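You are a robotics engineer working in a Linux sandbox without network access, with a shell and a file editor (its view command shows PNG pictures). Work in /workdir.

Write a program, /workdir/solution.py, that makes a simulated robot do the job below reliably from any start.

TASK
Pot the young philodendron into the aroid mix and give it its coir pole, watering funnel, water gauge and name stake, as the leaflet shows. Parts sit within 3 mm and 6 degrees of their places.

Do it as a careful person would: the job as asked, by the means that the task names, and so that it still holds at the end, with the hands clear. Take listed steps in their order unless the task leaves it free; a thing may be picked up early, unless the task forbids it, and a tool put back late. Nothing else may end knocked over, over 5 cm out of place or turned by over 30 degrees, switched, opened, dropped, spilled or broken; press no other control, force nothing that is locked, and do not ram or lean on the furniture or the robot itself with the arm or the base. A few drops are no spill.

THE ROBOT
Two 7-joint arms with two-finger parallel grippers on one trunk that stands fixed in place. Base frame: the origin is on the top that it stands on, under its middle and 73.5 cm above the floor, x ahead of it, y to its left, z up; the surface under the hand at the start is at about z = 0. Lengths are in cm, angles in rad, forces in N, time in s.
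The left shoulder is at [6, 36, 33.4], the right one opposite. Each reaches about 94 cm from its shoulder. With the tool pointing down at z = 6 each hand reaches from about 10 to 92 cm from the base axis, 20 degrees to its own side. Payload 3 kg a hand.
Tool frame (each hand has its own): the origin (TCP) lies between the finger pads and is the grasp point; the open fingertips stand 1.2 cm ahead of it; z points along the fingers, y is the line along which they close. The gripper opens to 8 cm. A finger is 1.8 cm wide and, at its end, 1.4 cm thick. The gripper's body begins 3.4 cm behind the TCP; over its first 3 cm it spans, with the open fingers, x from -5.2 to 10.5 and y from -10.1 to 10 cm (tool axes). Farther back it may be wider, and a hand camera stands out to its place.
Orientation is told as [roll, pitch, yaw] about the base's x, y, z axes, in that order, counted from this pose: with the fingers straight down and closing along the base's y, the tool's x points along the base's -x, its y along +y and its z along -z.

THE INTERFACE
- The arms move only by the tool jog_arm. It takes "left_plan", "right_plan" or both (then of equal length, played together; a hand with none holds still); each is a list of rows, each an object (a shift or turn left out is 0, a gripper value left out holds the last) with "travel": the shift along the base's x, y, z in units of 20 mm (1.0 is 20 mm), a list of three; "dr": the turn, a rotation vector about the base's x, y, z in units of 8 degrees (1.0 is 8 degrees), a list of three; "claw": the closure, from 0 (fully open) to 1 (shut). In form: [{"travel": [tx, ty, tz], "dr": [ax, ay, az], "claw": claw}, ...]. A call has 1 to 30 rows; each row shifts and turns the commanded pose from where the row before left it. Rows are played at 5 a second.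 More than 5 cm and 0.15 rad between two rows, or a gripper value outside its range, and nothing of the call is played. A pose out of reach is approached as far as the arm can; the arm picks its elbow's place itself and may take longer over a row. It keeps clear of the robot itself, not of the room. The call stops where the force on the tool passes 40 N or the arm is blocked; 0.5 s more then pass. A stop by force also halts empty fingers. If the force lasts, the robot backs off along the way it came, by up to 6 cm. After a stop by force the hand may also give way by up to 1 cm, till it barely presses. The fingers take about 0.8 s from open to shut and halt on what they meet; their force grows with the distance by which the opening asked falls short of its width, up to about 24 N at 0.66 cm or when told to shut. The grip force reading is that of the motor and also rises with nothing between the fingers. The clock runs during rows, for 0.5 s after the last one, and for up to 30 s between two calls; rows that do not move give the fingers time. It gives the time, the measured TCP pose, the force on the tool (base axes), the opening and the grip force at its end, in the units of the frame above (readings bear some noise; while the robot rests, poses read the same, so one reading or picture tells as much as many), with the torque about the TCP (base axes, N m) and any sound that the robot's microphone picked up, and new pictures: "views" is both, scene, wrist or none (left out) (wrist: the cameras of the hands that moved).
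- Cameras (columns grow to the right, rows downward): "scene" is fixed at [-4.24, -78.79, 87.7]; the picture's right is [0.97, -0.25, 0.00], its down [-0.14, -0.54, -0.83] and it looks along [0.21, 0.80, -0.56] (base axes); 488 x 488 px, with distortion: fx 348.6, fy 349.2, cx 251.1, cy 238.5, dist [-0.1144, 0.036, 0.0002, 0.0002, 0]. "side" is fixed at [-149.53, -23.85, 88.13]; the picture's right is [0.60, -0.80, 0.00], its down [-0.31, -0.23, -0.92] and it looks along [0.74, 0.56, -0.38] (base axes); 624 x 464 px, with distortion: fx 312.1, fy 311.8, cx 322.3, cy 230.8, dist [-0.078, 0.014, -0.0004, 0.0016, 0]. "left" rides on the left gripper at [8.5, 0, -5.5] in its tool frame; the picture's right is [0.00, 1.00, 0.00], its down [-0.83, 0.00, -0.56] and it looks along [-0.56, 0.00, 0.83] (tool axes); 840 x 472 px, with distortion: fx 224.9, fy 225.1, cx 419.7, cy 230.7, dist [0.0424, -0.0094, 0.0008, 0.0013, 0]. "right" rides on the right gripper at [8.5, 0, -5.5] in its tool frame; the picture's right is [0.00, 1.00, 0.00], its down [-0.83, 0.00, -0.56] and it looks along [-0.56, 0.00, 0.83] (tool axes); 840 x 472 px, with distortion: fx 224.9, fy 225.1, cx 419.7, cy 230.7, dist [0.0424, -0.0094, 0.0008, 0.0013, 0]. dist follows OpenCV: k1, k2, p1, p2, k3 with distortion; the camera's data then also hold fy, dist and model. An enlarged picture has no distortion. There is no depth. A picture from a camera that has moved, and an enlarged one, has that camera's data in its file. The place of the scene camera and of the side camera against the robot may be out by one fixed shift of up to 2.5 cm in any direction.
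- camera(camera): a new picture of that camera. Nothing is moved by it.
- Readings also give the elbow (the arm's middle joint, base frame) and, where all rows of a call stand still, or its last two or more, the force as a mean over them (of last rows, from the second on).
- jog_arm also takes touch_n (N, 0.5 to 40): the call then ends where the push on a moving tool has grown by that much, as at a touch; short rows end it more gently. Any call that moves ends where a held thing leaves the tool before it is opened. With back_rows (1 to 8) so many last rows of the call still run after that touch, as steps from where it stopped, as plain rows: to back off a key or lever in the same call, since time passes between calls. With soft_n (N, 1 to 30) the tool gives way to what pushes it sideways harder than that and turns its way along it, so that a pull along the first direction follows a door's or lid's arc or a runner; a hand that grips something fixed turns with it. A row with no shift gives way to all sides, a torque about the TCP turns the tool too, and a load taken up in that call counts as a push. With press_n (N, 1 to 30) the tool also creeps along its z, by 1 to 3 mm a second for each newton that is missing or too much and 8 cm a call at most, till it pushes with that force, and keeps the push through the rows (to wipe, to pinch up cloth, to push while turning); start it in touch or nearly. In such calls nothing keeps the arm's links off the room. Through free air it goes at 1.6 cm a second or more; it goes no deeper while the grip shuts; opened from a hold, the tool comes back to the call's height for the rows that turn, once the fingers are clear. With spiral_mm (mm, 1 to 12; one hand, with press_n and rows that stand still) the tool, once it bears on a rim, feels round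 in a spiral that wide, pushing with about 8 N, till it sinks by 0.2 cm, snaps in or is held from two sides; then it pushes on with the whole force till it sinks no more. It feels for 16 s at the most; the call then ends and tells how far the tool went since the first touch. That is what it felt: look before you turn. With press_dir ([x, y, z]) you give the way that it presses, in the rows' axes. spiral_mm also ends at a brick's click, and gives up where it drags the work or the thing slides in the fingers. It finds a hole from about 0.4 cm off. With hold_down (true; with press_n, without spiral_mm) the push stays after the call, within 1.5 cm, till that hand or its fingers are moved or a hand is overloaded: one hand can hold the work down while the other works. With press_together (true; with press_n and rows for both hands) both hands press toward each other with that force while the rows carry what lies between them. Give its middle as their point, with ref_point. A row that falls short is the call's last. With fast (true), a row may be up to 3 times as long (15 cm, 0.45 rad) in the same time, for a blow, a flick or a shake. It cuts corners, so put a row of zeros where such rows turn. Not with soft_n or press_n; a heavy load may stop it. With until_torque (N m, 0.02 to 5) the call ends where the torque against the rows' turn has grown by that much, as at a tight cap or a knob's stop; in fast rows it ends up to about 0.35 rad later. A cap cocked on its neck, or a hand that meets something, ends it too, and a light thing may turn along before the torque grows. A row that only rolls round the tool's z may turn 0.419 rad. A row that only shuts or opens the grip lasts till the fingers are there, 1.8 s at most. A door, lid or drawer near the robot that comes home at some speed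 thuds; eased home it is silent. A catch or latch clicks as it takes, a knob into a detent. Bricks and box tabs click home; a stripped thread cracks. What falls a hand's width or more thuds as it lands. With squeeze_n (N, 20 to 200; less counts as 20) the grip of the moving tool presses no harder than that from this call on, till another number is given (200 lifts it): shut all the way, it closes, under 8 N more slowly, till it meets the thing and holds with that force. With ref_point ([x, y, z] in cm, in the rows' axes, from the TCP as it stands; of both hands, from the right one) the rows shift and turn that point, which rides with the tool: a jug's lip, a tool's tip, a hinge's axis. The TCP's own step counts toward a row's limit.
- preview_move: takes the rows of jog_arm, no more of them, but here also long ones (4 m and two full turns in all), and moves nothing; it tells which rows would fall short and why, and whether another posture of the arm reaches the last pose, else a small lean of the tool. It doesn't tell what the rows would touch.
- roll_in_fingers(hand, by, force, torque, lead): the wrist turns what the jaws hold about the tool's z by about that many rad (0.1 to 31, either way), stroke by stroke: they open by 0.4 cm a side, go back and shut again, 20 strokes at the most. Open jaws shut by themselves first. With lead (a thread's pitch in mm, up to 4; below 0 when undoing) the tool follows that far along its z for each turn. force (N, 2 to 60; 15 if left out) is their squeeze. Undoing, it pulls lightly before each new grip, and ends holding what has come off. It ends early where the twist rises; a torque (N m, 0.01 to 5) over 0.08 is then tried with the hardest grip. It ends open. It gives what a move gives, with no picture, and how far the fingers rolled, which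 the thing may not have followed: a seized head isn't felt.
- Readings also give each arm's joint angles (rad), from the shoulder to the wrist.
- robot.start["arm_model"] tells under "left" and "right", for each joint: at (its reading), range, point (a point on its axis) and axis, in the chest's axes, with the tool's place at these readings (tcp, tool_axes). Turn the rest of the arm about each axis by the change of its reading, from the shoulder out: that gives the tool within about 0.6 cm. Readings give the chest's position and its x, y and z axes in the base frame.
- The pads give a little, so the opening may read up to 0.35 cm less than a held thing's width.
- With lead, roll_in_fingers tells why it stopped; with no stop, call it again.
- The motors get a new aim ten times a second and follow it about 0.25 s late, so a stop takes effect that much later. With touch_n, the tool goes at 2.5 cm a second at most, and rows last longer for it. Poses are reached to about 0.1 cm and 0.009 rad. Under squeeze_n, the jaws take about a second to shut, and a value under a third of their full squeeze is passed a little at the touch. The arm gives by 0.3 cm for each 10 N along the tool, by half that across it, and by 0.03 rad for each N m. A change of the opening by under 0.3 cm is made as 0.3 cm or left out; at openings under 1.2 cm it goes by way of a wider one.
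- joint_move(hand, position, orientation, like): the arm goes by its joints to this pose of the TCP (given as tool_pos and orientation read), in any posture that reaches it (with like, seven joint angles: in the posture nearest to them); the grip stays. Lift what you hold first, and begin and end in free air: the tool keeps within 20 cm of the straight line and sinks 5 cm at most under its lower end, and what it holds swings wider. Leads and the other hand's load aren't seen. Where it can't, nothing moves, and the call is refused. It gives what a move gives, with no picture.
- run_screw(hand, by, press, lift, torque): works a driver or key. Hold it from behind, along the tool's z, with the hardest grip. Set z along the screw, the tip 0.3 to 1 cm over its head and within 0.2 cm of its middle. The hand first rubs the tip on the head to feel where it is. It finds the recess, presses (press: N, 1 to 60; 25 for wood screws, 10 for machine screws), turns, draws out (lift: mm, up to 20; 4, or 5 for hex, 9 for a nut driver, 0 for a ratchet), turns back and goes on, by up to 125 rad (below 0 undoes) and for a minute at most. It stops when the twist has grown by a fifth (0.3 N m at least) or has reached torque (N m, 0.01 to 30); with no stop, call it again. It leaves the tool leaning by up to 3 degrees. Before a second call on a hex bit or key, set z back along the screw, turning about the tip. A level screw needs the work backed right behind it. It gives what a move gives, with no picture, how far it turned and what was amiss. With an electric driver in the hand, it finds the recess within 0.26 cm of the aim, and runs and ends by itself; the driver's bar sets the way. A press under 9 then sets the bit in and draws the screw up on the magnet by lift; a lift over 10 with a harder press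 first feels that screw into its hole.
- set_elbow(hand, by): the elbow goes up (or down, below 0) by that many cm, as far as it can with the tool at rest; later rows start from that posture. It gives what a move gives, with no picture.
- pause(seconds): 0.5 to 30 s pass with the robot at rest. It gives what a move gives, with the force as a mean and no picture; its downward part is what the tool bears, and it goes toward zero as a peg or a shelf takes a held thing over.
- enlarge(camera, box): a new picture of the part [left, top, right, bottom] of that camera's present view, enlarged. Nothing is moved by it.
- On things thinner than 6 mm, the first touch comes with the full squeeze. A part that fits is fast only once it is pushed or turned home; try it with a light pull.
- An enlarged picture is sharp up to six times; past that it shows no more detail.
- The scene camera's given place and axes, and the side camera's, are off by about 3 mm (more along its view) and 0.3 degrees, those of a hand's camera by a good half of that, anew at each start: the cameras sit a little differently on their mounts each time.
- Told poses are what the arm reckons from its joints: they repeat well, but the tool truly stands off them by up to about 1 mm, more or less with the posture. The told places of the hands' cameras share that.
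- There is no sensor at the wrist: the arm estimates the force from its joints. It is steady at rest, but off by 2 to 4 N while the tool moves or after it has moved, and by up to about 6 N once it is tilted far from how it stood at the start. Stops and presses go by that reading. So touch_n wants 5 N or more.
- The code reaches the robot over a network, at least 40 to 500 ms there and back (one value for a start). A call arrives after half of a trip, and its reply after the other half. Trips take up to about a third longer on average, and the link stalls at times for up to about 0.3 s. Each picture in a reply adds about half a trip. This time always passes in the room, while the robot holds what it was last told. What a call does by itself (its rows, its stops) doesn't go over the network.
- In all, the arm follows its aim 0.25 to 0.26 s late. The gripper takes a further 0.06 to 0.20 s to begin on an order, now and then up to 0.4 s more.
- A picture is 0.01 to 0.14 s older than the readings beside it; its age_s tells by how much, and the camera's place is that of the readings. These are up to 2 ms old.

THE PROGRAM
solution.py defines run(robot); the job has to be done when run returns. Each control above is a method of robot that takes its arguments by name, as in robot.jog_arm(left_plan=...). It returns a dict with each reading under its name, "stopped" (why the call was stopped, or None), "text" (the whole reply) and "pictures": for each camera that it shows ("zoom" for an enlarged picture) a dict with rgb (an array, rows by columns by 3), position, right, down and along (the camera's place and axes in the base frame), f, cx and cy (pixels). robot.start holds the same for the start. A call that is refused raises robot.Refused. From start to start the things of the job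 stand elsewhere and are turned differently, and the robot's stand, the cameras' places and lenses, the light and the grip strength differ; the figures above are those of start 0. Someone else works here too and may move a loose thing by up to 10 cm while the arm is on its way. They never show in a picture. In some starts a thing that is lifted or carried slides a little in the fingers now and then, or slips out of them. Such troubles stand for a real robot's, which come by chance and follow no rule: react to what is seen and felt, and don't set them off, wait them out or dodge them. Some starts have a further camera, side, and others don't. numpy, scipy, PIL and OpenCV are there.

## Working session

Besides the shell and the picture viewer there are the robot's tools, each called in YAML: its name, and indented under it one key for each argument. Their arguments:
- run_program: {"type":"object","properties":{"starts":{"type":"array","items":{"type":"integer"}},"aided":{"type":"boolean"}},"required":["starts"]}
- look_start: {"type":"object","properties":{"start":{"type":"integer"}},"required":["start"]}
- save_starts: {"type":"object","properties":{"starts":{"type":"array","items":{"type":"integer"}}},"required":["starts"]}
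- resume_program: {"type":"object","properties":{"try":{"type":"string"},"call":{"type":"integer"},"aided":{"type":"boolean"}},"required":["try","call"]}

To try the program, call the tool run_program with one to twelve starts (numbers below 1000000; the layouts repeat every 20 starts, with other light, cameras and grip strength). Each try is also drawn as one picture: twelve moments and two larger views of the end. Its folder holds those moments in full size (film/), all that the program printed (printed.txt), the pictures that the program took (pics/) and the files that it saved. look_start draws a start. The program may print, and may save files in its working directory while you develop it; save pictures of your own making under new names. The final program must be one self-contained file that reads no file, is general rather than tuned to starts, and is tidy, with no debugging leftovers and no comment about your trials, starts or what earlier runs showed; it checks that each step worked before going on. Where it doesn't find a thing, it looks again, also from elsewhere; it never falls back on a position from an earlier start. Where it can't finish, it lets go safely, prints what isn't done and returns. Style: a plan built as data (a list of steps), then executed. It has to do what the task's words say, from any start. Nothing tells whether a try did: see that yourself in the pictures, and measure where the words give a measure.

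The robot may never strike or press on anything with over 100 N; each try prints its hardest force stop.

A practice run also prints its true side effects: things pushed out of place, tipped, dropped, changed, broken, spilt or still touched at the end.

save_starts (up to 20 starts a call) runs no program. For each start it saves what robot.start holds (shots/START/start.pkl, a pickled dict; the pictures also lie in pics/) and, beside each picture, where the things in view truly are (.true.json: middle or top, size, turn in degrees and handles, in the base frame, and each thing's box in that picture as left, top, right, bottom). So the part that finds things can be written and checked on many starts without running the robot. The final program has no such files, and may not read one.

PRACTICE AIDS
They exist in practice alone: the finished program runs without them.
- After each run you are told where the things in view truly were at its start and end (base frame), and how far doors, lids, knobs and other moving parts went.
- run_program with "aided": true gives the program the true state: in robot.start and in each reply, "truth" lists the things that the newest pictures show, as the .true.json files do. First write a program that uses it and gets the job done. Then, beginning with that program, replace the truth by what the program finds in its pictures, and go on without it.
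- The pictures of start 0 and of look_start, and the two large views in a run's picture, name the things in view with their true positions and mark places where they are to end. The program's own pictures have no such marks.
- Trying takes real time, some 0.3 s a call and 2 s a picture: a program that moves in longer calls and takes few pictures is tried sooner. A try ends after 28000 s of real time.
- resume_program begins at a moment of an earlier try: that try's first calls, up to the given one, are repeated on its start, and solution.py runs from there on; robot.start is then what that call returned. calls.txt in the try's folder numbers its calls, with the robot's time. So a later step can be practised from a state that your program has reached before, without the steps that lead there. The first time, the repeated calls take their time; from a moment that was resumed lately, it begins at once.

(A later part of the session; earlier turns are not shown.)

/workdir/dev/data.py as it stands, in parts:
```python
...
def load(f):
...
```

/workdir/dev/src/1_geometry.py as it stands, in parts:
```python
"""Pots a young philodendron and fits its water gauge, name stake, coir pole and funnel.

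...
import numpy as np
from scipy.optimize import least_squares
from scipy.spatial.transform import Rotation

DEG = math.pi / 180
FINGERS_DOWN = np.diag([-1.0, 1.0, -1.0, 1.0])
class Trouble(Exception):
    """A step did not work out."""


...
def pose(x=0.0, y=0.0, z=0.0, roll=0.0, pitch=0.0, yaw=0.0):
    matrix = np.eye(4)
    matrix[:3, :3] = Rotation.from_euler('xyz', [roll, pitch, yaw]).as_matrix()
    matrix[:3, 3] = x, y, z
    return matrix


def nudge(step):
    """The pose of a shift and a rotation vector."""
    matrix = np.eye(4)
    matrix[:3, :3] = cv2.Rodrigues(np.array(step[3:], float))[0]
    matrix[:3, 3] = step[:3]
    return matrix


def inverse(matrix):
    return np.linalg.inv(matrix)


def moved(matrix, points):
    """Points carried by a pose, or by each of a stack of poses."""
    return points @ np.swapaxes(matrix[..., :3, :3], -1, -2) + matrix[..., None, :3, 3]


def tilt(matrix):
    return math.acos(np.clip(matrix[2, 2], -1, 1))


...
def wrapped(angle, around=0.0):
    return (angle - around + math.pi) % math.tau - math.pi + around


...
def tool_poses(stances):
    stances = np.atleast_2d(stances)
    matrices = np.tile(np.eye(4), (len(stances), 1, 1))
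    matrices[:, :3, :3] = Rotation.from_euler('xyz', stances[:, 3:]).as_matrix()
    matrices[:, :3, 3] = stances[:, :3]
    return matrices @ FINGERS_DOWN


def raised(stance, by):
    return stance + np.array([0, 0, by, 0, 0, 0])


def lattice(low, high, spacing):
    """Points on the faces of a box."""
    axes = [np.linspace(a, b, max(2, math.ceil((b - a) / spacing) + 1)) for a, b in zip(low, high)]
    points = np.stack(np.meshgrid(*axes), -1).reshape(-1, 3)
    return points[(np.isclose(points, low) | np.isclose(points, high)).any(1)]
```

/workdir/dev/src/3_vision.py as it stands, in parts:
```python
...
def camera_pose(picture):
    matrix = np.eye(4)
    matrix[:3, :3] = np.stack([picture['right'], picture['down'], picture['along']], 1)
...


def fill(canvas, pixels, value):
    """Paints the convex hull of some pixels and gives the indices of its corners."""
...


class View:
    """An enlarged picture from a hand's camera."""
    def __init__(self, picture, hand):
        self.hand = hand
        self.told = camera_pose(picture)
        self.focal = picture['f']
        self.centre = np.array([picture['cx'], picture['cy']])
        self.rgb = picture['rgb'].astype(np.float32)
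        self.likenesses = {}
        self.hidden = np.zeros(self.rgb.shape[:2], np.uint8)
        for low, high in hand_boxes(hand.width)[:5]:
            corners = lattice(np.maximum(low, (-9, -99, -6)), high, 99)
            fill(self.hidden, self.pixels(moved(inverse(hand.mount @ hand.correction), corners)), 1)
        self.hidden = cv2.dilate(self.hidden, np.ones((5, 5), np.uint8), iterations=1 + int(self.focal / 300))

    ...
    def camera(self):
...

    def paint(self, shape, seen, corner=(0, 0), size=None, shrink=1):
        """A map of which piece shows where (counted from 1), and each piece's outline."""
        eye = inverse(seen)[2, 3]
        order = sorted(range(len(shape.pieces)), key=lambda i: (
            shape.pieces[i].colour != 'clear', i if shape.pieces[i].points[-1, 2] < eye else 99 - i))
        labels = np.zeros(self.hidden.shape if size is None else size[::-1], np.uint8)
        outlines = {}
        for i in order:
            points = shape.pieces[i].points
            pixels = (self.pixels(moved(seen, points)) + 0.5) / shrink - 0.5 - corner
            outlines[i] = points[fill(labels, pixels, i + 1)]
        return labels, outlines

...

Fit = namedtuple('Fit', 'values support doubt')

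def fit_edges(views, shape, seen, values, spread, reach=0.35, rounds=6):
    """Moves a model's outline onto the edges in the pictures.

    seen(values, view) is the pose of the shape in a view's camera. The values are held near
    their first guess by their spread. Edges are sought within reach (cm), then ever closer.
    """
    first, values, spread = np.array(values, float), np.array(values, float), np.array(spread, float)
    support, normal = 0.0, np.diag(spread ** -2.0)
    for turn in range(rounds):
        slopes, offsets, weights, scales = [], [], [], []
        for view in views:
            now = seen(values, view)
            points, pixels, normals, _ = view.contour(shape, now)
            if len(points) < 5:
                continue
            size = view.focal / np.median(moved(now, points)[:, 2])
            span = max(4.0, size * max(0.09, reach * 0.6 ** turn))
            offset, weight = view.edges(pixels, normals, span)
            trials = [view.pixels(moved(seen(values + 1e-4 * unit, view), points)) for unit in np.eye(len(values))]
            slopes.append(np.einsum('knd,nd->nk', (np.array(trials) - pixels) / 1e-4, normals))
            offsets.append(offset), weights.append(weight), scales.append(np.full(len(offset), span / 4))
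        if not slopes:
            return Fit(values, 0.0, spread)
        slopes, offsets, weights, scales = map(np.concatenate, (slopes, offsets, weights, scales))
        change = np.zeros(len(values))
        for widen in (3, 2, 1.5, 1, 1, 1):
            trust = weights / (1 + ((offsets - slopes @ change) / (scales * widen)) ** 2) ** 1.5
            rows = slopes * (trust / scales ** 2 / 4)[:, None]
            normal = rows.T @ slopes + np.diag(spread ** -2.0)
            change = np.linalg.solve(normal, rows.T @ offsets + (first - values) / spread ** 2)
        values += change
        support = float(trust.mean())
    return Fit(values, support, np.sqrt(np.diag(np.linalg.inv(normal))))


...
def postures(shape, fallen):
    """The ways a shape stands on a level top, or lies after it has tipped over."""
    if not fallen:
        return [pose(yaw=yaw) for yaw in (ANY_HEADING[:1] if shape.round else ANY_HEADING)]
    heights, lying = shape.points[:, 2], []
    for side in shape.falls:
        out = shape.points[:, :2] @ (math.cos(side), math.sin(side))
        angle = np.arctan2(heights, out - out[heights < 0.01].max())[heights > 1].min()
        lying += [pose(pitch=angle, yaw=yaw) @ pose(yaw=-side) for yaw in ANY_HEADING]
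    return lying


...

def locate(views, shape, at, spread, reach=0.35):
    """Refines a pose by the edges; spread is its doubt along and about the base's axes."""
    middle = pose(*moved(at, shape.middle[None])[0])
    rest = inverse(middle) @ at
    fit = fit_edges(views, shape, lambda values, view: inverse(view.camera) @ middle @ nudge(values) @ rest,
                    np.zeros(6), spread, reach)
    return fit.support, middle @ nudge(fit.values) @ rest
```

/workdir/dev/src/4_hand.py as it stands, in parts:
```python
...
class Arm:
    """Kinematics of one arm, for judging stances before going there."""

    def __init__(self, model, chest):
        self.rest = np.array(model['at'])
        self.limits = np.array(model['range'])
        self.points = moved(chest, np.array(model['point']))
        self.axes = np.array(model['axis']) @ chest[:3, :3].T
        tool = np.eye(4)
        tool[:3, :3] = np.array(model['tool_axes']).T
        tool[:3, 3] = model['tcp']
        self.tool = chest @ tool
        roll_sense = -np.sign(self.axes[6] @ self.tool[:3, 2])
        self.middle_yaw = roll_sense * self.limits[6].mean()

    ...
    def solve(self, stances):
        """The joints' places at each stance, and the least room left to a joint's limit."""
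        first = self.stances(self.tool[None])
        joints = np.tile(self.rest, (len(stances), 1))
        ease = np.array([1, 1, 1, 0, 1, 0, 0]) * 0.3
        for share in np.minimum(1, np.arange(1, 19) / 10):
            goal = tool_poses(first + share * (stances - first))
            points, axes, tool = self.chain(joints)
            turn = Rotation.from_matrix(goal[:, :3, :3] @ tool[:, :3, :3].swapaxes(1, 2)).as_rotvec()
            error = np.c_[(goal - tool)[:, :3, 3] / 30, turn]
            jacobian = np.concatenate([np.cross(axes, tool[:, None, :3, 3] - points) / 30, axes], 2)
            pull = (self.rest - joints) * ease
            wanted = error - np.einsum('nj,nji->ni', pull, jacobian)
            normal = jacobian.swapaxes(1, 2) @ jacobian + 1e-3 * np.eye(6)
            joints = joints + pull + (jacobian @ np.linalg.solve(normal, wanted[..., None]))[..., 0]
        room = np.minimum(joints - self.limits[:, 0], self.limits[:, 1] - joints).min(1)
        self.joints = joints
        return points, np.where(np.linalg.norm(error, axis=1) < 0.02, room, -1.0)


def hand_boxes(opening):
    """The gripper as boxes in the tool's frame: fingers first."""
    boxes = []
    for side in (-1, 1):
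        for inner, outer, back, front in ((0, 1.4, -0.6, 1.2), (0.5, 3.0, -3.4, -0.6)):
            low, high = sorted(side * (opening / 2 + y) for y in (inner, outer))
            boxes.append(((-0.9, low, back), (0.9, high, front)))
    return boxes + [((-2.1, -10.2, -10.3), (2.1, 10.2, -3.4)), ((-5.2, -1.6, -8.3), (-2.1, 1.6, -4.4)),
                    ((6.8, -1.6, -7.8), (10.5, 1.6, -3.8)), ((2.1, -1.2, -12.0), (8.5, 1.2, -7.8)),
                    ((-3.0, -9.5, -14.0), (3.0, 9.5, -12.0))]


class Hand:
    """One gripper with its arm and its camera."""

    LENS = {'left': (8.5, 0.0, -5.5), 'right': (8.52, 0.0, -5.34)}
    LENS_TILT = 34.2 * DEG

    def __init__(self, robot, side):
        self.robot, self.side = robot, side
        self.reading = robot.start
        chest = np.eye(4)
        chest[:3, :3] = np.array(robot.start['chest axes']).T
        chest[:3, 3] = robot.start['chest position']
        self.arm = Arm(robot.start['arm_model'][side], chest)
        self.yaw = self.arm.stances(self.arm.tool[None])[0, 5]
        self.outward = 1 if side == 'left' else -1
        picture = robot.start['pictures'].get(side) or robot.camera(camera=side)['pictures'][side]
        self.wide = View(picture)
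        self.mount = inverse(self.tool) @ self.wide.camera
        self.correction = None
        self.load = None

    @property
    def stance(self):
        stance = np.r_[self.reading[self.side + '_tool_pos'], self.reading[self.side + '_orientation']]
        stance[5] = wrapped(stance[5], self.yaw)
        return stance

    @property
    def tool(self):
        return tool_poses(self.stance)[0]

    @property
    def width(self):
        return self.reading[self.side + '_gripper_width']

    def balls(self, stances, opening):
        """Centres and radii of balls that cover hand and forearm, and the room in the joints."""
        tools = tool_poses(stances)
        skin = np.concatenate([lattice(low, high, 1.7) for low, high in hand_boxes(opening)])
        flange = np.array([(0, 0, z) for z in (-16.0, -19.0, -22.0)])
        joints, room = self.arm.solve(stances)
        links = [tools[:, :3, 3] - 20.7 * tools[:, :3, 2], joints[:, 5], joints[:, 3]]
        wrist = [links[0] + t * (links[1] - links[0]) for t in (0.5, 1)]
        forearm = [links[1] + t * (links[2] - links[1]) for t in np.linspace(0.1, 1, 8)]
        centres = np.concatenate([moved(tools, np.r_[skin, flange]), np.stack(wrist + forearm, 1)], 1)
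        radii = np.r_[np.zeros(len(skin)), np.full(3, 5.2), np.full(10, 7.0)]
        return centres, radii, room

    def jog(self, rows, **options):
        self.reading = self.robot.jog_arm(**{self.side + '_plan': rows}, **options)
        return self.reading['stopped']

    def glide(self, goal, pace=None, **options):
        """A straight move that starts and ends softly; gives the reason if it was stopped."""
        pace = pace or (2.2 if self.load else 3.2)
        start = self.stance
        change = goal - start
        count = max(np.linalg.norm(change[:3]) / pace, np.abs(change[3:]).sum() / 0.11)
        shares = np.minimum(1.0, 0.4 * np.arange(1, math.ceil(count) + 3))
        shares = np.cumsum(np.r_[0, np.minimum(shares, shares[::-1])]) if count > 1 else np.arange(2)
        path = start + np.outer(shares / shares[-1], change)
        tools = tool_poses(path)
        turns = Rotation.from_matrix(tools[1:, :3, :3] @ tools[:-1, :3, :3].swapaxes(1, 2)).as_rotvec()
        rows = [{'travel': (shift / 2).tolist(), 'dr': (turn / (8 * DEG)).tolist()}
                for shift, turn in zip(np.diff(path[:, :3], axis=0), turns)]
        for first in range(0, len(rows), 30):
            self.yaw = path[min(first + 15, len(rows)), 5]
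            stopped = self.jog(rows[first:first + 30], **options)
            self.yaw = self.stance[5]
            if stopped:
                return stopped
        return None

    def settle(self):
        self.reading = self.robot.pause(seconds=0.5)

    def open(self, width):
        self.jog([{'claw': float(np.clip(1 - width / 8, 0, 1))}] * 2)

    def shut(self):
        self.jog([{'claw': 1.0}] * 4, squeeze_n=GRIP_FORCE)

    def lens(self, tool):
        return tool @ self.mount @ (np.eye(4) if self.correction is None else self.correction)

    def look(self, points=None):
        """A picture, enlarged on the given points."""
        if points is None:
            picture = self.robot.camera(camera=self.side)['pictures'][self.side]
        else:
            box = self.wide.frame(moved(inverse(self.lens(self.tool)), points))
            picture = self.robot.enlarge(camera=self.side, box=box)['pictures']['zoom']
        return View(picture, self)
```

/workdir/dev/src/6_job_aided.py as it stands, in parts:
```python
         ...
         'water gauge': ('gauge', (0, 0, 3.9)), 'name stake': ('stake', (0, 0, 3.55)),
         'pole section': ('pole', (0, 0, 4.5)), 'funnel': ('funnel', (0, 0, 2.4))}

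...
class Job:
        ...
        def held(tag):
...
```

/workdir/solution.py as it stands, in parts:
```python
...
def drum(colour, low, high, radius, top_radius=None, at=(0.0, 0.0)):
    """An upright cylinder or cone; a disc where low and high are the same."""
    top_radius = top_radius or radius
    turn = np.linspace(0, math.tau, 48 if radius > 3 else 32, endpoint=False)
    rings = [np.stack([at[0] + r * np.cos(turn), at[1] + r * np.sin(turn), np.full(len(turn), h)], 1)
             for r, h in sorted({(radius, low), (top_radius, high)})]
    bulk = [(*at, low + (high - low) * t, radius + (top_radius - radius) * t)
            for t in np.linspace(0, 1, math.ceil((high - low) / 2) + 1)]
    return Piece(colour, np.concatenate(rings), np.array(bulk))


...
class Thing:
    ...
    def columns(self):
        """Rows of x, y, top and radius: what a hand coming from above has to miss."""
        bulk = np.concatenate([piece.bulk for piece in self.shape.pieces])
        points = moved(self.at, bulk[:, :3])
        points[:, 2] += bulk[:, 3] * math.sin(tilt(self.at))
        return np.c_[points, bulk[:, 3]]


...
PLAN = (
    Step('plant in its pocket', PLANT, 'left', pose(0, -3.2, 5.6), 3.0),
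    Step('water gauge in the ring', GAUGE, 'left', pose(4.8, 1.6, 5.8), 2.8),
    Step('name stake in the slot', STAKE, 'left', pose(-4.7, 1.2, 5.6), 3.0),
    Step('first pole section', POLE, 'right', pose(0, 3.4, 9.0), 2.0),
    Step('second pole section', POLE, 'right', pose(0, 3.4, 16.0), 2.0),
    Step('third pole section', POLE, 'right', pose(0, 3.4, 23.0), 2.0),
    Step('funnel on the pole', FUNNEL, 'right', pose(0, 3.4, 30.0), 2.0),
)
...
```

```bash
cd /workdir/dev/src; mkdir -p old; cp *.py old/; rm 3_view_min.py 6_job_aided.py; mv x_probe.py old/
python - <<'E'
s=open('1_geometry.py').read()
s=s.replace('''def lattice(''','''def backed(stance, by):
    """The stance drawn back along the fingers."""
    return stance - np.r_[by * tool_poses(stance)[0, :3, 2], 0, 0, 0]


def lattice(''')
s=s.replace("from scipy.optimize import least_squares\n","")
s=s.replace('''    """A step did not work out."""
''','''    """A try at a step did not work out."""
''')
open('1_geometry.py','w').write(s)
E
cat > 2_shapes.py <<'E'


# ---------------------------------------------------------------- the things

Piece = namedtuple('Piece', 'colour points bulk sharp', defaults=(True,))

# A grip: the point held, how far ahead of the TCP it lies, the tool's headings and its liked, least
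# and most pitch (degrees, in the thing's axes), the opening to come and go with, and the width held.
Grip = namedtuple('Grip', 'point ahead headings pitches opening release width')

ANY_HEADING = tuple(range(0, 360, 15))


class Shape:
    """A thing as convex pieces, with z up from its foot.

    Its mark is a colour and a radius to spot it by; falls are the headings it can tip over to.
    """

    def __init__(self, name, pieces, mark=None, grips=(), falls=(0,), is_round=False, is_soft=False):
        self.name, self.pieces, self.mark, self.grips, self.falls = name, pieces, mark, grips, falls
        self.is_round, self.is_soft = is_round, is_soft
        self.points = np.concatenate([piece.points for piece in pieces])
        self.middle = (self.points.min(0) + self.points.max(0)) / 2

    def above(self, height):
        """The shape without what lies under a height."""
        pieces = [piece._replace(points=np.maximum(piece.points, (-99, -99, height)))
                  for piece in self.pieces if piece.points[:, 2].max() > height]
        return Shape(self.name, pieces, self.mark, is_round=self.is_round)

    def skin(self):
        halves = [np.split(piece.points, 2) for piece in self.pieces]
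        return np.concatenate([np.linspace(*pair, 7).reshape(-1, 3) for pair in halves])


def drum(colour, low, high, radius, top_radius=None, at=(0.0, 0.0)):
    """An upright cylinder or cone; a disc where low and high are the same."""
    top_radius = top_radius or radius
    turn = np.linspace(0, math.tau, 48 if radius > 3 else 32, endpoint=False)
    rings = [np.stack([at[0] + r * np.cos(turn), at[1] + r * np.sin(turn), np.full(len(turn), h)], 1)
             for h, r in sorted({(low, radius), (high, top_radius)})]
    bulk = [(*at, low + (high - low) * t, radius + (top_radius - radius) * t)
            for t in np.linspace(0, 1, math.ceil((high - low) / 2) + 1)]
    return Piece(colour, np.concatenate(rings), np.array(bulk))


def block(colour, low, high, size, at=(0.0, 0.0)):
    corners = np.array([(at[0] + sx * size[0] / 2, at[1] + sy * size[1] / 2, h)
                        for h in sorted({low, high}) for sx in (-1, 1) for sy in (-1, 1)])
    bulk = np.unique(lattice(corners.min(0), corners.max(0), 2.0), axis=0)
    return Piece(colour, corners, np.c_[bulk, np.full(len(bulk), 0.2)])


def stalk(start, end, radius):
    ring = drum('stalk', 0, 0, radius).points[::4]
    bulk = np.c_[np.linspace(start, end, 4), np.full(4, radius)]
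    return Piece('stalk', np.r_[ring + start, ring + end], bulk)


def leaf(base, tip, side, arch):
    along = np.linspace(0, 1, 12)[:, None] ** 1.3
    rib = base + along * np.subtract(tip, base) + np.sin(math.pi * along) * arch
    half = np.abs(np.sin(math.pi * along ** 0.61)) ** 0.85 * side
    rim = np.concatenate([rib + half, (rib - half)[1:-1]])
    return Piece('leaf', rim, np.c_[rim[1::2], np.full(len(rim[1::2]), 0.3)])


SOIL_HEIGHT = 8.53
BOARD_THICKNESS = 0.9

PLANTER = Shape('planter', (
    drum('glaze', 0, 9.08, 6.5, 7.5)._replace(sharp=False),
    drum('rim', 9.08, 9.08, 7.5),
    drum('soil', 9.1, 9.1, 6.98),
    drum('hole', 8.5, 8.5, 2.31, at=(0, -3.1)),
    drum('white', SOIL_HEIGHT, SOIL_HEIGHT, 0.96, at=(4.8, 1.6)),
    drum('hole', SOIL_HEIGHT, SOIL_HEIGHT, 0.61, at=(4.8, 1.6)),
    block('white', SOIL_HEIGHT, SOIL_HEIGHT, (1.73, 0.95), at=(-4.7, 1.2)),
    block('hole', SOIL_HEIGHT, SOIL_HEIGHT, (1.21, 0.46), at=(-4.7, 1.2)),
    drum('green', 8.5, 8.93, 2.0, at=(0, 3.4)),
    drum('green', 8.93, 10.85, 0.7, at=(0, 3.4)),
), ('soil', 5.0))

PLANT = Shape('philodendron', (
    drum('pot', 0, 4.74, 1.97, 2.38),
    drum('soil', 4.74, 4.74, 2.24),
    stalk((0.03, -0.25, 4.6), (-0.04, -0.1, 9.63), 0.32),
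    leaf((-0.01, -1.69, 9.4), (-1.05, -5.8, 9.86), (1.64, -0.56, 0.06), (-0.27, -0.07, 0.04)),
    leaf((1.24, -0.92, 10.47), (4.65, -3.28, 10.91), (0.89, 1.37, 0.01), (0.24, -0.11, 0.34)),
    leaf((-1.23, -0.62, 10.88), (-5.38, -1.94, 12.36), (0.46, -1.65, 0.02), (-0.12, 0.1, 0.55)),
    leaf((0.13, -0.34, 12.73), (0.62, -3.57, 15.13), (1.27, 0.19, 0.07), (-0.06, 0.02, 0.44)),
), ('leaf', 2.5), (
    Grip((0.25, -1.5, 13.7), 0, (287,), (10, -10, 25), 4.4, 4.0, 2.6),
    Grip((0.25, -1.5, 13.7), 0, (287, 107), (10, -50, 50), 4.4, 4.0, 2.6),
), falls=ANY_HEADING[::2], is_soft=True)

GAUGE = Shape('water gauge', (
    drum('white', 0, 2.66, 0.59),
    drum('white', 2.66, 3.47, 1.01),
    drum('clear', 3.47, 7.5, 0.81),
    drum('red', 4.26, 4.87, 0.5),
), ('red', 0.5), (
    Grip((0, 0, 6.4), 0, ANY_HEADING, (10, -50, 55), 4.0, 3.0, 1.6),
), is_round=True)

STAKE = Shape('name stake', (
    block('bamboo', 0, 5.0, (1.2, 0.42)),
    block('bamboo', 5.0, 7.05, (3.5, 0.42)),
), ('bamboo', 1.0), (
    Grip((-0.3, 0, 6.2), 0, (0, 180), (20, -55, 60), 2.4, 1.6, 0.42),
), falls=(90,))

POLE = Shape('pole section', (
    drum('coir', 0, 6.95, 2.15),
    drum('clay', 6.95, 6.95, 2.14),
    drum('green', 6.95, 8.86, 0.7),
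), ('coir', 2.0), (
    Grip((0, 0, 6.2), 0, ANY_HEADING, (10, -50, 55), 6.8, 5.6, 4.2),
), is_round=True)

FUNNEL = Shape('funnel', (
    drum('green', 0, 2.45, 1.58),
    drum('green', 2.45, 4.79, 1.6, 2.58),
    drum('shade', 4.79, 4.79, 2.26),
), ('green', 2.0), (
    Grip((0, 0, 1.85), 0, ANY_HEADING, (0, -5, 5), 7.4, 7.0, 3.2),
), is_round=True)

HOLDER = Shape('stake holder', (block('wood', 0, 2.55, (5.0, 3.0)),), ('wood', 1.5))
REST = Shape('drilled block', (block('wood', 0, 2.55, (4.0, 4.0)), drum('hole', 2.55, 2.55, 0.7)), ('wood', 1.5))
BOARD = Shape('board', (block('board', 0, 0, (88.0, 32.5)),))


class Seat(namedtuple('Seat', 'base offset depth')):
    """A place on another thing, and how deep a part goes in or on there."""

    @property
    def at(self):
        return self.base.at @ self.offset


class Thing:
    """A shape, the pose of its foot and, if it has one, its seat."""

    def __init__(self, shape, at, seat=None):
        self.shape, self.at, self.seat = shape, at, seat

    @property
    def points(self):
        return moved(self.at, self.shape.points)

    @property
    def middle(self):
        return moved(self.at, self.shape.middle[None])[0]

    @property
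    def fallen(self):
        return tilt(self.at) > 10 * DEG

    def columns(self):
        """Rows of x, y, top and radius: what a hand coming from above has to miss."""
        bulk = np.concatenate([piece.bulk for piece in self.shape.pieces])
        points = moved(self.at, bulk[:, :3])
        points[:, 2] += bulk[:, 3] * math.sin(tilt(self.at))
        return np.c_[points, bulk[:, 3]]


# ---------------------------------------------------------------- the plan

# A step: the part, what it goes on, its place in that thing's axes, and how deep it goes in or on.
Step = namedtuple('Step', 'title shape base offset depth')

PLAN = (
    Step('plant in its pocket', PLANT, PLANTER, pose(0, -3.12, 5.6), 2.9),
    Step('water gauge in the ring', GAUGE, PLANTER, pose(4.8, 1.6, 5.8), 2.75),
    Step('name stake in the slot', STAKE, PLANTER, pose(-4.7, 1.2, 5.6), 2.95),
    Step('first pole section', POLE, PLANTER, pose(0, 3.4, 9.0), 2.0),
    Step('second pole section', POLE, POLE, pose(z=7.0), 2.0),
    Step('third pole section', POLE, POLE, pose(z=7.0), 2.0),
    Step('funnel on the pole', FUNNEL, POLE, pose(z=7.0), 2.0),
)
E
python - <<'E'
s=open('4_hand.py').read()
s=s.replace("        self.joints = joints\n","")
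s=s.replace("""        self.limits = np.array(model['range'])
""","""        self.limits = np.array(model['range'])
        self.limits[5, 0] = max(self.limits[5, 0], self.LEAST_WRIST_BEND)
""").replace('''before going there."""

''','''before going there."""

    LEAST_WRIST_BEND = 0.2

''')
s=s.replace("((0, 1.4, -0.6, 1.2), (0.5, 3.0, -3.4, -0.6))","((0, 1.4, -0.5, 1.2), (0.9, 3.0, -3.4, -0.5))")
a=s.index("class Hand:")
s=s[:a]+'''class Hand:
    """One gripper with its arm and its camera."""

    PAD_FACE = np.array([(0.84, 0, 1.09), (0.84, 0.946, 1.09), (0.84, 0.946, -0.42), (0.84, 0, -0.42)])
    SQUEEZE = 20

    def __init__(self, robot, side):
        self.robot, self.side = robot, side
        self.reading = robot.start
        chest = np.eye(4)
        chest[:3, :3] = np.array(robot.start['chest axes']).T
        chest[:3, 3] = robot.start['chest position']
        self.arm = Arm(robot.start['arm_model'][side], chest)
        self.yaw = self.arm.stances(self.arm.tool[None])[0, 5]
        self.outward = 1 if side == 'left' else -1
        self.wide = robot.start['pictures'].get(side) or robot.camera(camera=side)['pictures'][side]
        self.mount = inverse(self.tool) @ camera_pose(self.wide)
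        self.correction = np.eye(4)
        self.board_colour = None
        self.load = None

    @property
    def stance(self):
        stance = np.r_[self.reading[self.side + '_tool_pos'], self.reading[self.side + '_orientation']]
        stance[5] = wrapped(stance[5], self.yaw)
        return stance

    @property
    def tool(self):
        return tool_poses(self.stance)[0]

    @property
    def lens(self):
        return self.mount @ self.correction

    @property
    def width(self):
        return self.reading[self.side + '_gripper_width']

    def balls(self, stances, opening):
        """Centres and radii of balls that cover hand and forearm, and the room in the joints."""
        tools = tool_poses(stances)
        skin = np.concatenate([lattice(low, high, 1.7) for low, high in hand_boxes(opening)])
        flange = np.array([(0, 0, z) for z in (-16.0, -19.0, -22.0)])
        joints, room = self.arm.solve(stances)
        links = [tools[:, :3, 3] - 20.7 * tools[:, :3, 2], joints[:, 5], joints[:, 3]]
        wrist = [links[0] + t * (links[1] - links[0]) for t in (0.5, 1)]
        forearm = [links[1] + t * (links[2] - links[1]) for t in np.linspace(0.1, 1, 8)]
        centres = np.concatenate([moved(tools, np.r_[skin, flange]), np.stack(wrist + forearm, 1)], 1)
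        radii = np.r_[np.where(skin[:, 2] < -3, 0.1, 0), np.full(3, 5.2), np.full(10, 7.0)]
        return centres, radii, room

    def jog(self, rows, **options):
        self.reading = self.robot.jog_arm(**{self.side + '_plan': rows}, **options)
        return self.reading['stopped']

    def glide(self, goal, pace=None, **options):
        """A straight move that starts and ends softly; gives the reason if it was stopped."""
        pace = pace or (2.2 if self.load else 3.2)
        start = self.stance
        change = goal - start
        count = max(np.linalg.norm(change[:3]) / pace, np.abs(change[3:]).sum() / 0.11)
        shares = np.minimum(1.0, 0.4 * np.arange(1, math.ceil(count) + 3))
        shares = np.cumsum(np.r_[0, np.minimum(shares, shares[::-1])]) if count > 1 else np.arange(2)
        path = start + np.outer(shares / shares[-1], change)
        tools = tool_poses(path)
        turns = Rotation.from_matrix(tools[1:, :3, :3] @ tools[:-1, :3, :3].swapaxes(1, 2)).as_rotvec()
        rows = [{'travel': (shift / 2).tolist(), 'dr': (turn / (8 * DEG)).tolist()}
                for shift, turn in zip(np.diff(path[:, :3], axis=0), turns)]
        for first in range(0, len(rows), 30):
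            self.yaw = path[min(first + 15, len(rows)), 5]
            stopped = self.jog(rows[first:first + 30], **options)
            self.yaw = self.stance[5]
            if stopped:
                return stopped
        return None

    def move(self, goal, pace=None, **options):
        """A straight move that has to arrive."""
        if (np.abs(goal - self.stance) * (1, 1, 1, 10, 10, 10)).max() < 0.02:
            return
        stopped = self.glide(goal, pace, **options)
        if stopped:
            raise Trouble(f'the {self.side} hand was stopped: {stopped}')
        if (np.abs(goal - self.stance) * (1, 1, 1, 10, 10, 10)).max() > 0.7:
            raise Trouble(f'the {self.side} hand fell short of its goal')

    def settle(self):
        self.reading = self.robot.pause(seconds=0.5)

    def open(self, width):
        if abs(self.width - width) > 0.2:
            self.jog([{'claw': float(np.clip(1 - width / 8, 0, 1))}] * 2)

    def shut(self):
        self.jog([{'claw': 1.0}] * 4, squeeze_n=self.SQUEEZE)

    def frame(self, points):
        """The box in the camera's picture that takes in some points given in the tool's axes."""
        seen = moved(inverse(self.lens), points)
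        flat = seen[:, :2] / np.maximum(seen[:, 2:], 0.5)
        out = np.minimum((flat ** 2).sum(1, keepdims=True), 5)
        k1, k2 = self.wide.get('dist', (0, 0))[:2]
        size = np.array(self.wide['rgb'].shape[1::-1])
        pixels = flat * (1 + k1 * out + k2 * out ** 2) * self.wide['f'] + (self.wide['cx'], self.wide['cy'])
        low, high = np.clip(pixels.min(0), 0, size) - 10, np.clip(pixels.max(0), 0, size) + 10
        half = np.maximum((high - low) / 2, (70, 40))
        half = np.minimum(np.maximum(half, half[::-1] * (1.3, 0.56)), size * (0.36, 0.5))
        middle = np.clip((low + high) / 2, half, size - half)
        return [int(value) for value in (*(middle - half), *(middle + half))]

    def look(self, points):
        """A picture, taken at rest and enlarged on some points."""
        self.settle()
        box = self.frame(moved(inverse(self.tool), points))
        return View(self.robot.enlarge(camera=self.side, box=box)['pictures']['zoom'], self)

    def calibrate(self):
        """Finds how the camera truly sits by the edges of the finger pads; tells whether it did."""
        self.open(6.0)
        face = self.PAD_FACE + (0, self.width / 2, 0)
        pads = Shape('pads', [Piece('pad', face * (1, side, 1), None) for side in (-1, 1)])
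        view = self.look(moved(self.tool, pads.points * 1.1))
        view.hidden[:] = 0
        for side in (-1, 1):
            bumps = lattice((0.8, -0.4, -1), (0.9, 0.4, 1.6), 9) + (0, side * self.width / 2, 0)
            fill(view.hidden, view.pixels(moved(inverse(self.mount), bumps)), 1)
        fit = fit_edges([view], pads, lambda values, _: inverse(self.mount @ nudge(values)),
                        np.zeros(6), [0.17] * 3 + [0.003] * 3, reach=0.6, rounds=7)
        if fit.support > 0.6:
            self.correction = nudge(fit.values)
        return fit.support > 0.6
'''
open('4_hand.py','w').write(s)

s=open('3_vision.py').read()
s=s.replace("inverse(hand.mount @ hand.correction)","inverse(hand.lens)").replace("shape.round","shape.is_round")
s=s.replace("""        return [pose(yaw=yaw) for yaw in (ANY_HEADING[:1] if shape.is_round else ANY_HEADING)]""","""        return [pose(yaw=yaw * DEG) for yaw in (ANY_HEADING[:1] if shape.is_round else ANY_HEADING)]""")
s=s.replace("for side in shape.falls:","for side in np.radians(shape.falls):").replace("pose(pitch=angle, yaw=yaw) @","pose(pitch=angle, yaw=yaw * DEG) @")
s=s.replace('''    def paint(self''','''    def shows(self, points):
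        """The share of some points that is in the picture and not hidden."""
        pixels = np.round(self.pixels(moved(inverse(self.camera), points))).astype(int)
        pixels = pixels[((pixels >= 0) & (pixels < self.hidden.shape[::-1])).all(1)]
        return (self.hidden[pixels[:, 1], pixels[:, 0]] == 0).sum() / len(points)

    def board_colour(self):
        """The middle colour of all that is grey-green in the picture."""
        logs = np.log(cv2.GaussianBlur(self.rgb, (0, 0), 2.0) + 5)[self.hidden == 0]
        tint = logs[:, (0, 2)] - logs[:, 1:2]
        middle, wide = np.array([-0.04, -0.16]), np.array([0.11, 0.14])
        for _ in range(3):
            near = (np.abs(tint - middle) < wide).all(1)
            if near.sum() < 2000:
                return None
            middle, wide = np.median(tint[near], axis=0), np.array([0.03, 0.05])
        return np.median(logs[near], axis=0)

    def paint(self''')
a=s.index("def locate(")
s=s[:a]+'''def locate(views, shape, at, spread, reach=0.35):
    """Refines a pose by the edges; spread is its doubt along and about the base's axes."""
    foot = pose(*at[:3, 3])
    rest = inverse(foot) @ at
    fit = fit_edges(views, shape, lambda values, view: inverse(view.camera) @ foot @ nudge(values) @ rest,
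                    np.zeros(6), np.maximum(spread, 1e-4), reach)
    return fit.support, foot @ nudge(fit.values) @ rest


def locate_held(view, shape, at):
    """Refines the pose, in the tool's axes, of a thing that can slide and swing between the pads.

    A soft thing is drawn together between them, which is allowed for and then left out.
    """
    def seen(values, _):
        return inverse(view.hand.lens) @ np.diag([1, values[6], 1, 1]) @ nudge(values[:6]) @ at

    def in_plane(values):
        return nudge(values[:6] * (1, 0, 1, 0, 1, 0)) @ at

    squash = min(1.0, view.hand.width / 2.3) if shape.is_soft else 1.0
    spread = (0.3, 0.15, 0.3, 0.1, 0.12, 0.15, 0.1) if shape.is_soft else (0.3, 0.05, 0.3, 0.01, 0.1, 0.01, 1e-4)
    down = -inverse(view.hand.tool)[:3, 2]
    best = fit_edges([view], shape, seen, [0] * 6 + [squash], spread, reach=0.25)
    for slide, swing in ((0, 0), (0.5, 0), (1.1, 0), (0, 0.12), (0, -0.12), (0.5, 0.25), (0.5, -0.25)):
        fit = fit_edges([view], shape, seen, [*slide * down, 0, swing, 0, squash], spread, reach=0.5, rounds=7)
        best = fit if fit.support > best.support + 0.04 else best
    return best.support, in_plane(best.values)
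'''
s=s.replace("Fit = namedtuple('Fit', 'values support doubt')","Fit = namedtuple('Fit', 'values support')").replace("Fit(values, 0.0, spread)","Fit(values, 0.0)").replace("Fit(values, support, np.sqrt(np.diag(np.linalg.inv(normal))))","Fit(values, support)").replace("support, normal = 0.0, np.diag(spread ** -2.0)","support = 0.0")
open('3_vision.py','w').write(s)
E
cat > 5_bench.py <<'E'


# ---------------------------------------------------------------- keeping clear

Grasp = namedtuple('Grasp', 'grip hold pick place')
HOVER = 6.0


def holds(shape, grip):
    """A grip's tool poses in the thing's axes, by pitch and heading, and the cost of each."""
    liked, least, most = grip.pitches
    pitches = np.arange(least, most + 1, 5)
    poses = np.array([[pose(*grip.point, 0, pitch * DEG, yaw * DEG) @ FINGERS_DOWN @ pose(z=-grip.ahead)
                       for yaw in grip.headings] for pitch in pitches])
    cost = np.zeros(poses.shape[:2]) + np.abs(pitches - liked)[:, None] / 8
    points = moved(inverse(poses), shape.skin()[::2])
    for opening, back in [(grip.width + 0.3, 0)] + [(grip.opening, back) for back in (0, 1.5, 3, 4.5)]:
        for low, high in hand_boxes(opening):
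            cost[((points + (0, 0, back) > low) & (points + (0, 0, back) < high)).all(-1).any(-1)] = np.inf
    return poses, cost


class Bench:
    """What stands where, and which ways are free."""

    EASEL_FOOT = 17.8
    EASEL_SLOPE = 60 * DEG
    EASEL_HEIGHT = 27.0

    def __init__(self):
        self.board = None
        self.planter = None
        self.blocks = []
        self.fitted = []
        self.loose = []

    @property
    def level(self):
        return self.board.at[2, 3]

    def on_board(self, point, margin=0.0):
        return (np.abs(moved(inverse(self.board.at), point[None])[0, :2]) < BOARD.points[-1, :2] - margin).all()

    def floor(self, point):
        return self.level - BOARD_THICKNESS * (not self.on_board(point))

    def things(self):
        return [self.planter] + self.blocks + self.fitted + self.loose

    def clearance(self, centres, radii, skip=None):
        """For each row of balls, the least gap to the things and to the leaflet's easel behind the board."""
        if not self.board:
            return (centres[..., 2] - radii).min(1) - self.EASEL_HEIGHT
        ahead = centres[..., 0] - self.board.at[0, 3] - self.EASEL_FOOT
        slope = centres[..., 2] * math.cos(self.EASEL_SLOPE) - ahead * math.sin(self.EASEL_SLOPE)
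        gaps = (np.maximum(slope, centres[..., 2] - self.EASEL_HEIGHT) - radii).min(1)
        x, y, z = np.moveaxis(centres.astype(np.float32), -1, 0)
        radii = radii.astype(np.float32)
        for thing in self.things():
            if thing is not skip:
                for cx, cy, top, radius in thing.columns().astype(np.float32):
                    out, up = np.hypot(x - cx, y - cy) - radius, z - top
                    gap = np.hypot(np.maximum(out, 0), np.maximum(up, 0)) - radii
                    gaps = np.minimum(gaps, gap.min(1))
        return gaps

    def strain(self, hand, stances, opening, skip=None):
        """How tight each stance is: 0 with room all round, infinite where it can't be taken."""
        centres, radii, room = hand.balls(stances, opening)
        gap = self.clearance(centres, radii, skip)
        low = (centres[..., 2] - radii).min(1) - [self.floor(stance[:3]) for stance in stances]
        tight = np.maximum(0, 3 - gap) ** 2 + 100 * np.maximum(0, 0.25 - room) ** 2
        return np.where((gap > 0.1) & (low > 0.03) & (room > 0.03), tight, np.inf)

    def judge(self, hand, tools, cost, opening, skip):
        """The stance for each tool pose, by the better way round for the wrist, and its strain."""
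        poses = tools.reshape(-1, 4, 4)
        worthwhile = (-poses[:, 2, 2] > math.cos(76 * DEG)) & np.isfinite(cost.ravel())
        stances = hand.arm.stances(poses)
        strains = np.full(len(poses), np.inf)
        for lean in (0, 35 * DEG, -35 * DEG):
            other = hand.arm.stances(poses, lean)
            rows = np.flatnonzero(worthwhile & ((np.abs(other[:, 5] - stances[:, 5]) > 1) | (lean == 0)))
            if len(rows):
                strain = self.strain(hand, other[rows], opening, skip)
                better = rows[strain < strains[rows]]
                stances[better], strains[rows] = other[better], np.minimum(strain, strains[rows])
        return stances.reshape(*cost.shape, 6), strains.reshape(cost.shape)

    def grasp(self, hand, thing, seat):
        """The best way to take a thing that also lets the hand put it on a seat, or None."""
        options = []
        for rank, grip in enumerate(thing.shape.grips):
            poses, cost = holds(thing.shape, grip)
            picks, at_pick = self.judge(hand, thing.at @ poses, cost, grip.opening, thing)
            usable = np.isfinite(at_pick).any(1, keepdims=True) & np.isfinite(cost)
            places, at_place = self.judge(hand, seat.at @ poses, np.where(usable, 0, np.inf), grip.release, thing)
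            swing = np.abs(picks[:, :, None, 5] - places[:, None, :, 5])
            total = (cost + at_pick)[:, :, None] + (at_place + 0.1 * np.abs(places[..., 5]))[:, None] + 0.3 * swing
            if not thing.shape.is_round:
                total += np.where(np.eye(len(grip.headings)), 0, np.inf)
            for p, i, j in np.argwhere(np.isfinite(total)):
                options.append((total[p, i, j] + 6 * rank, Grasp(grip, poses[p, i], picks[p, i], places[p, j])))
        blocked = set()
        for _, grasp in sorted(options, key=lambda option: option[0]):
            ends = [(grasp.pick, grasp.grip.opening), (grasp.place, grasp.grip.release)]
            if not any(stance.tobytes() in blocked for stance, _ in ends):
                shut = {stance.tobytes() for stance, opening in ends if not self.passable(hand, stance, opening, thing)}
                if not shut:
                    return grasp
                blocked |= shut
        return None

    def passable(self, hand, stance, opening, skip):
        """Whether the hand can come to a stance along its fingers, and rise from it."""
        hover = backed(stance, HOVER)
        way = np.array([(stance + hover) / 2, hover, raised(stance, 6), raised(hover, 7)])
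        return np.isfinite(self.strain(hand, way, opening, skip)).all()

    def route(self, hand, goal):
        """Stances that lead up, across and down to a goal, no higher and no farther round than need be."""
        start = hand.stance
        between = (start + goal) / 2
        out = np.r_[between[:2] - hand.arm.points[0, :2], 0, 0, 0, 0]
        out /= np.linalg.norm(out)
        upright = between * (1, 1, 1, 0, 0, 1)
        best, most = None, -np.inf
        for via in (between, upright, between + 8 * out, upright + 8 * out, upright + 16 * out, upright - 8 * out):
            across = np.r_[np.linspace(start, via, 13), np.linspace(via, goal, 13)[1:]]
            across[:, 2] = max(start[2], goal[2])
            across[:, 2] += self.headroom(hand, across)
            room = hand.arm.solve(across)[1]
            room = (room - np.minimum(0, np.linspace(room[0], room[-1], len(room)))).min()
            if room > most + 0.02:
                best, most = [across[0], across[12], across[-1], goal], room
                if via is between:
                    del best[1]
            if most > 0.04:
                break
        return best

    def headroom(self, hand, stances):
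        """How much higher a row of stances has to be to pass over everything, with the hand's load."""
        centres, radii, _ = hand.balls(stances, hand.width)
        if hand.load:
            carried = moved(tool_poses(stances) @ hand.load.at, hand.load.shape.points[::3])
            centres, radii = np.concatenate([centres, carried], 1), np.r_[radii, np.zeros(carried.shape[1])]
        last, wanted = len(stances) - 1, None
        for extra in np.arange(0, 40, 1.5):
            gaps = self.clearance(centres + (0, 0, extra), radii)
            if self.board:
                gaps = np.minimum(gaps, (centres[..., 2] + extra - radii).min(1) - self.level)
            if wanted is None:
                wanted = np.clip(np.interp(range(last + 1), (0, 3, last - 3, last), (gaps[0], 2.5, 2.5, gaps[-1])), 1, 2.5)
            if (gaps > wanted - 0.01).all():
                break
        return extra
E
```

```text
(no output)
```

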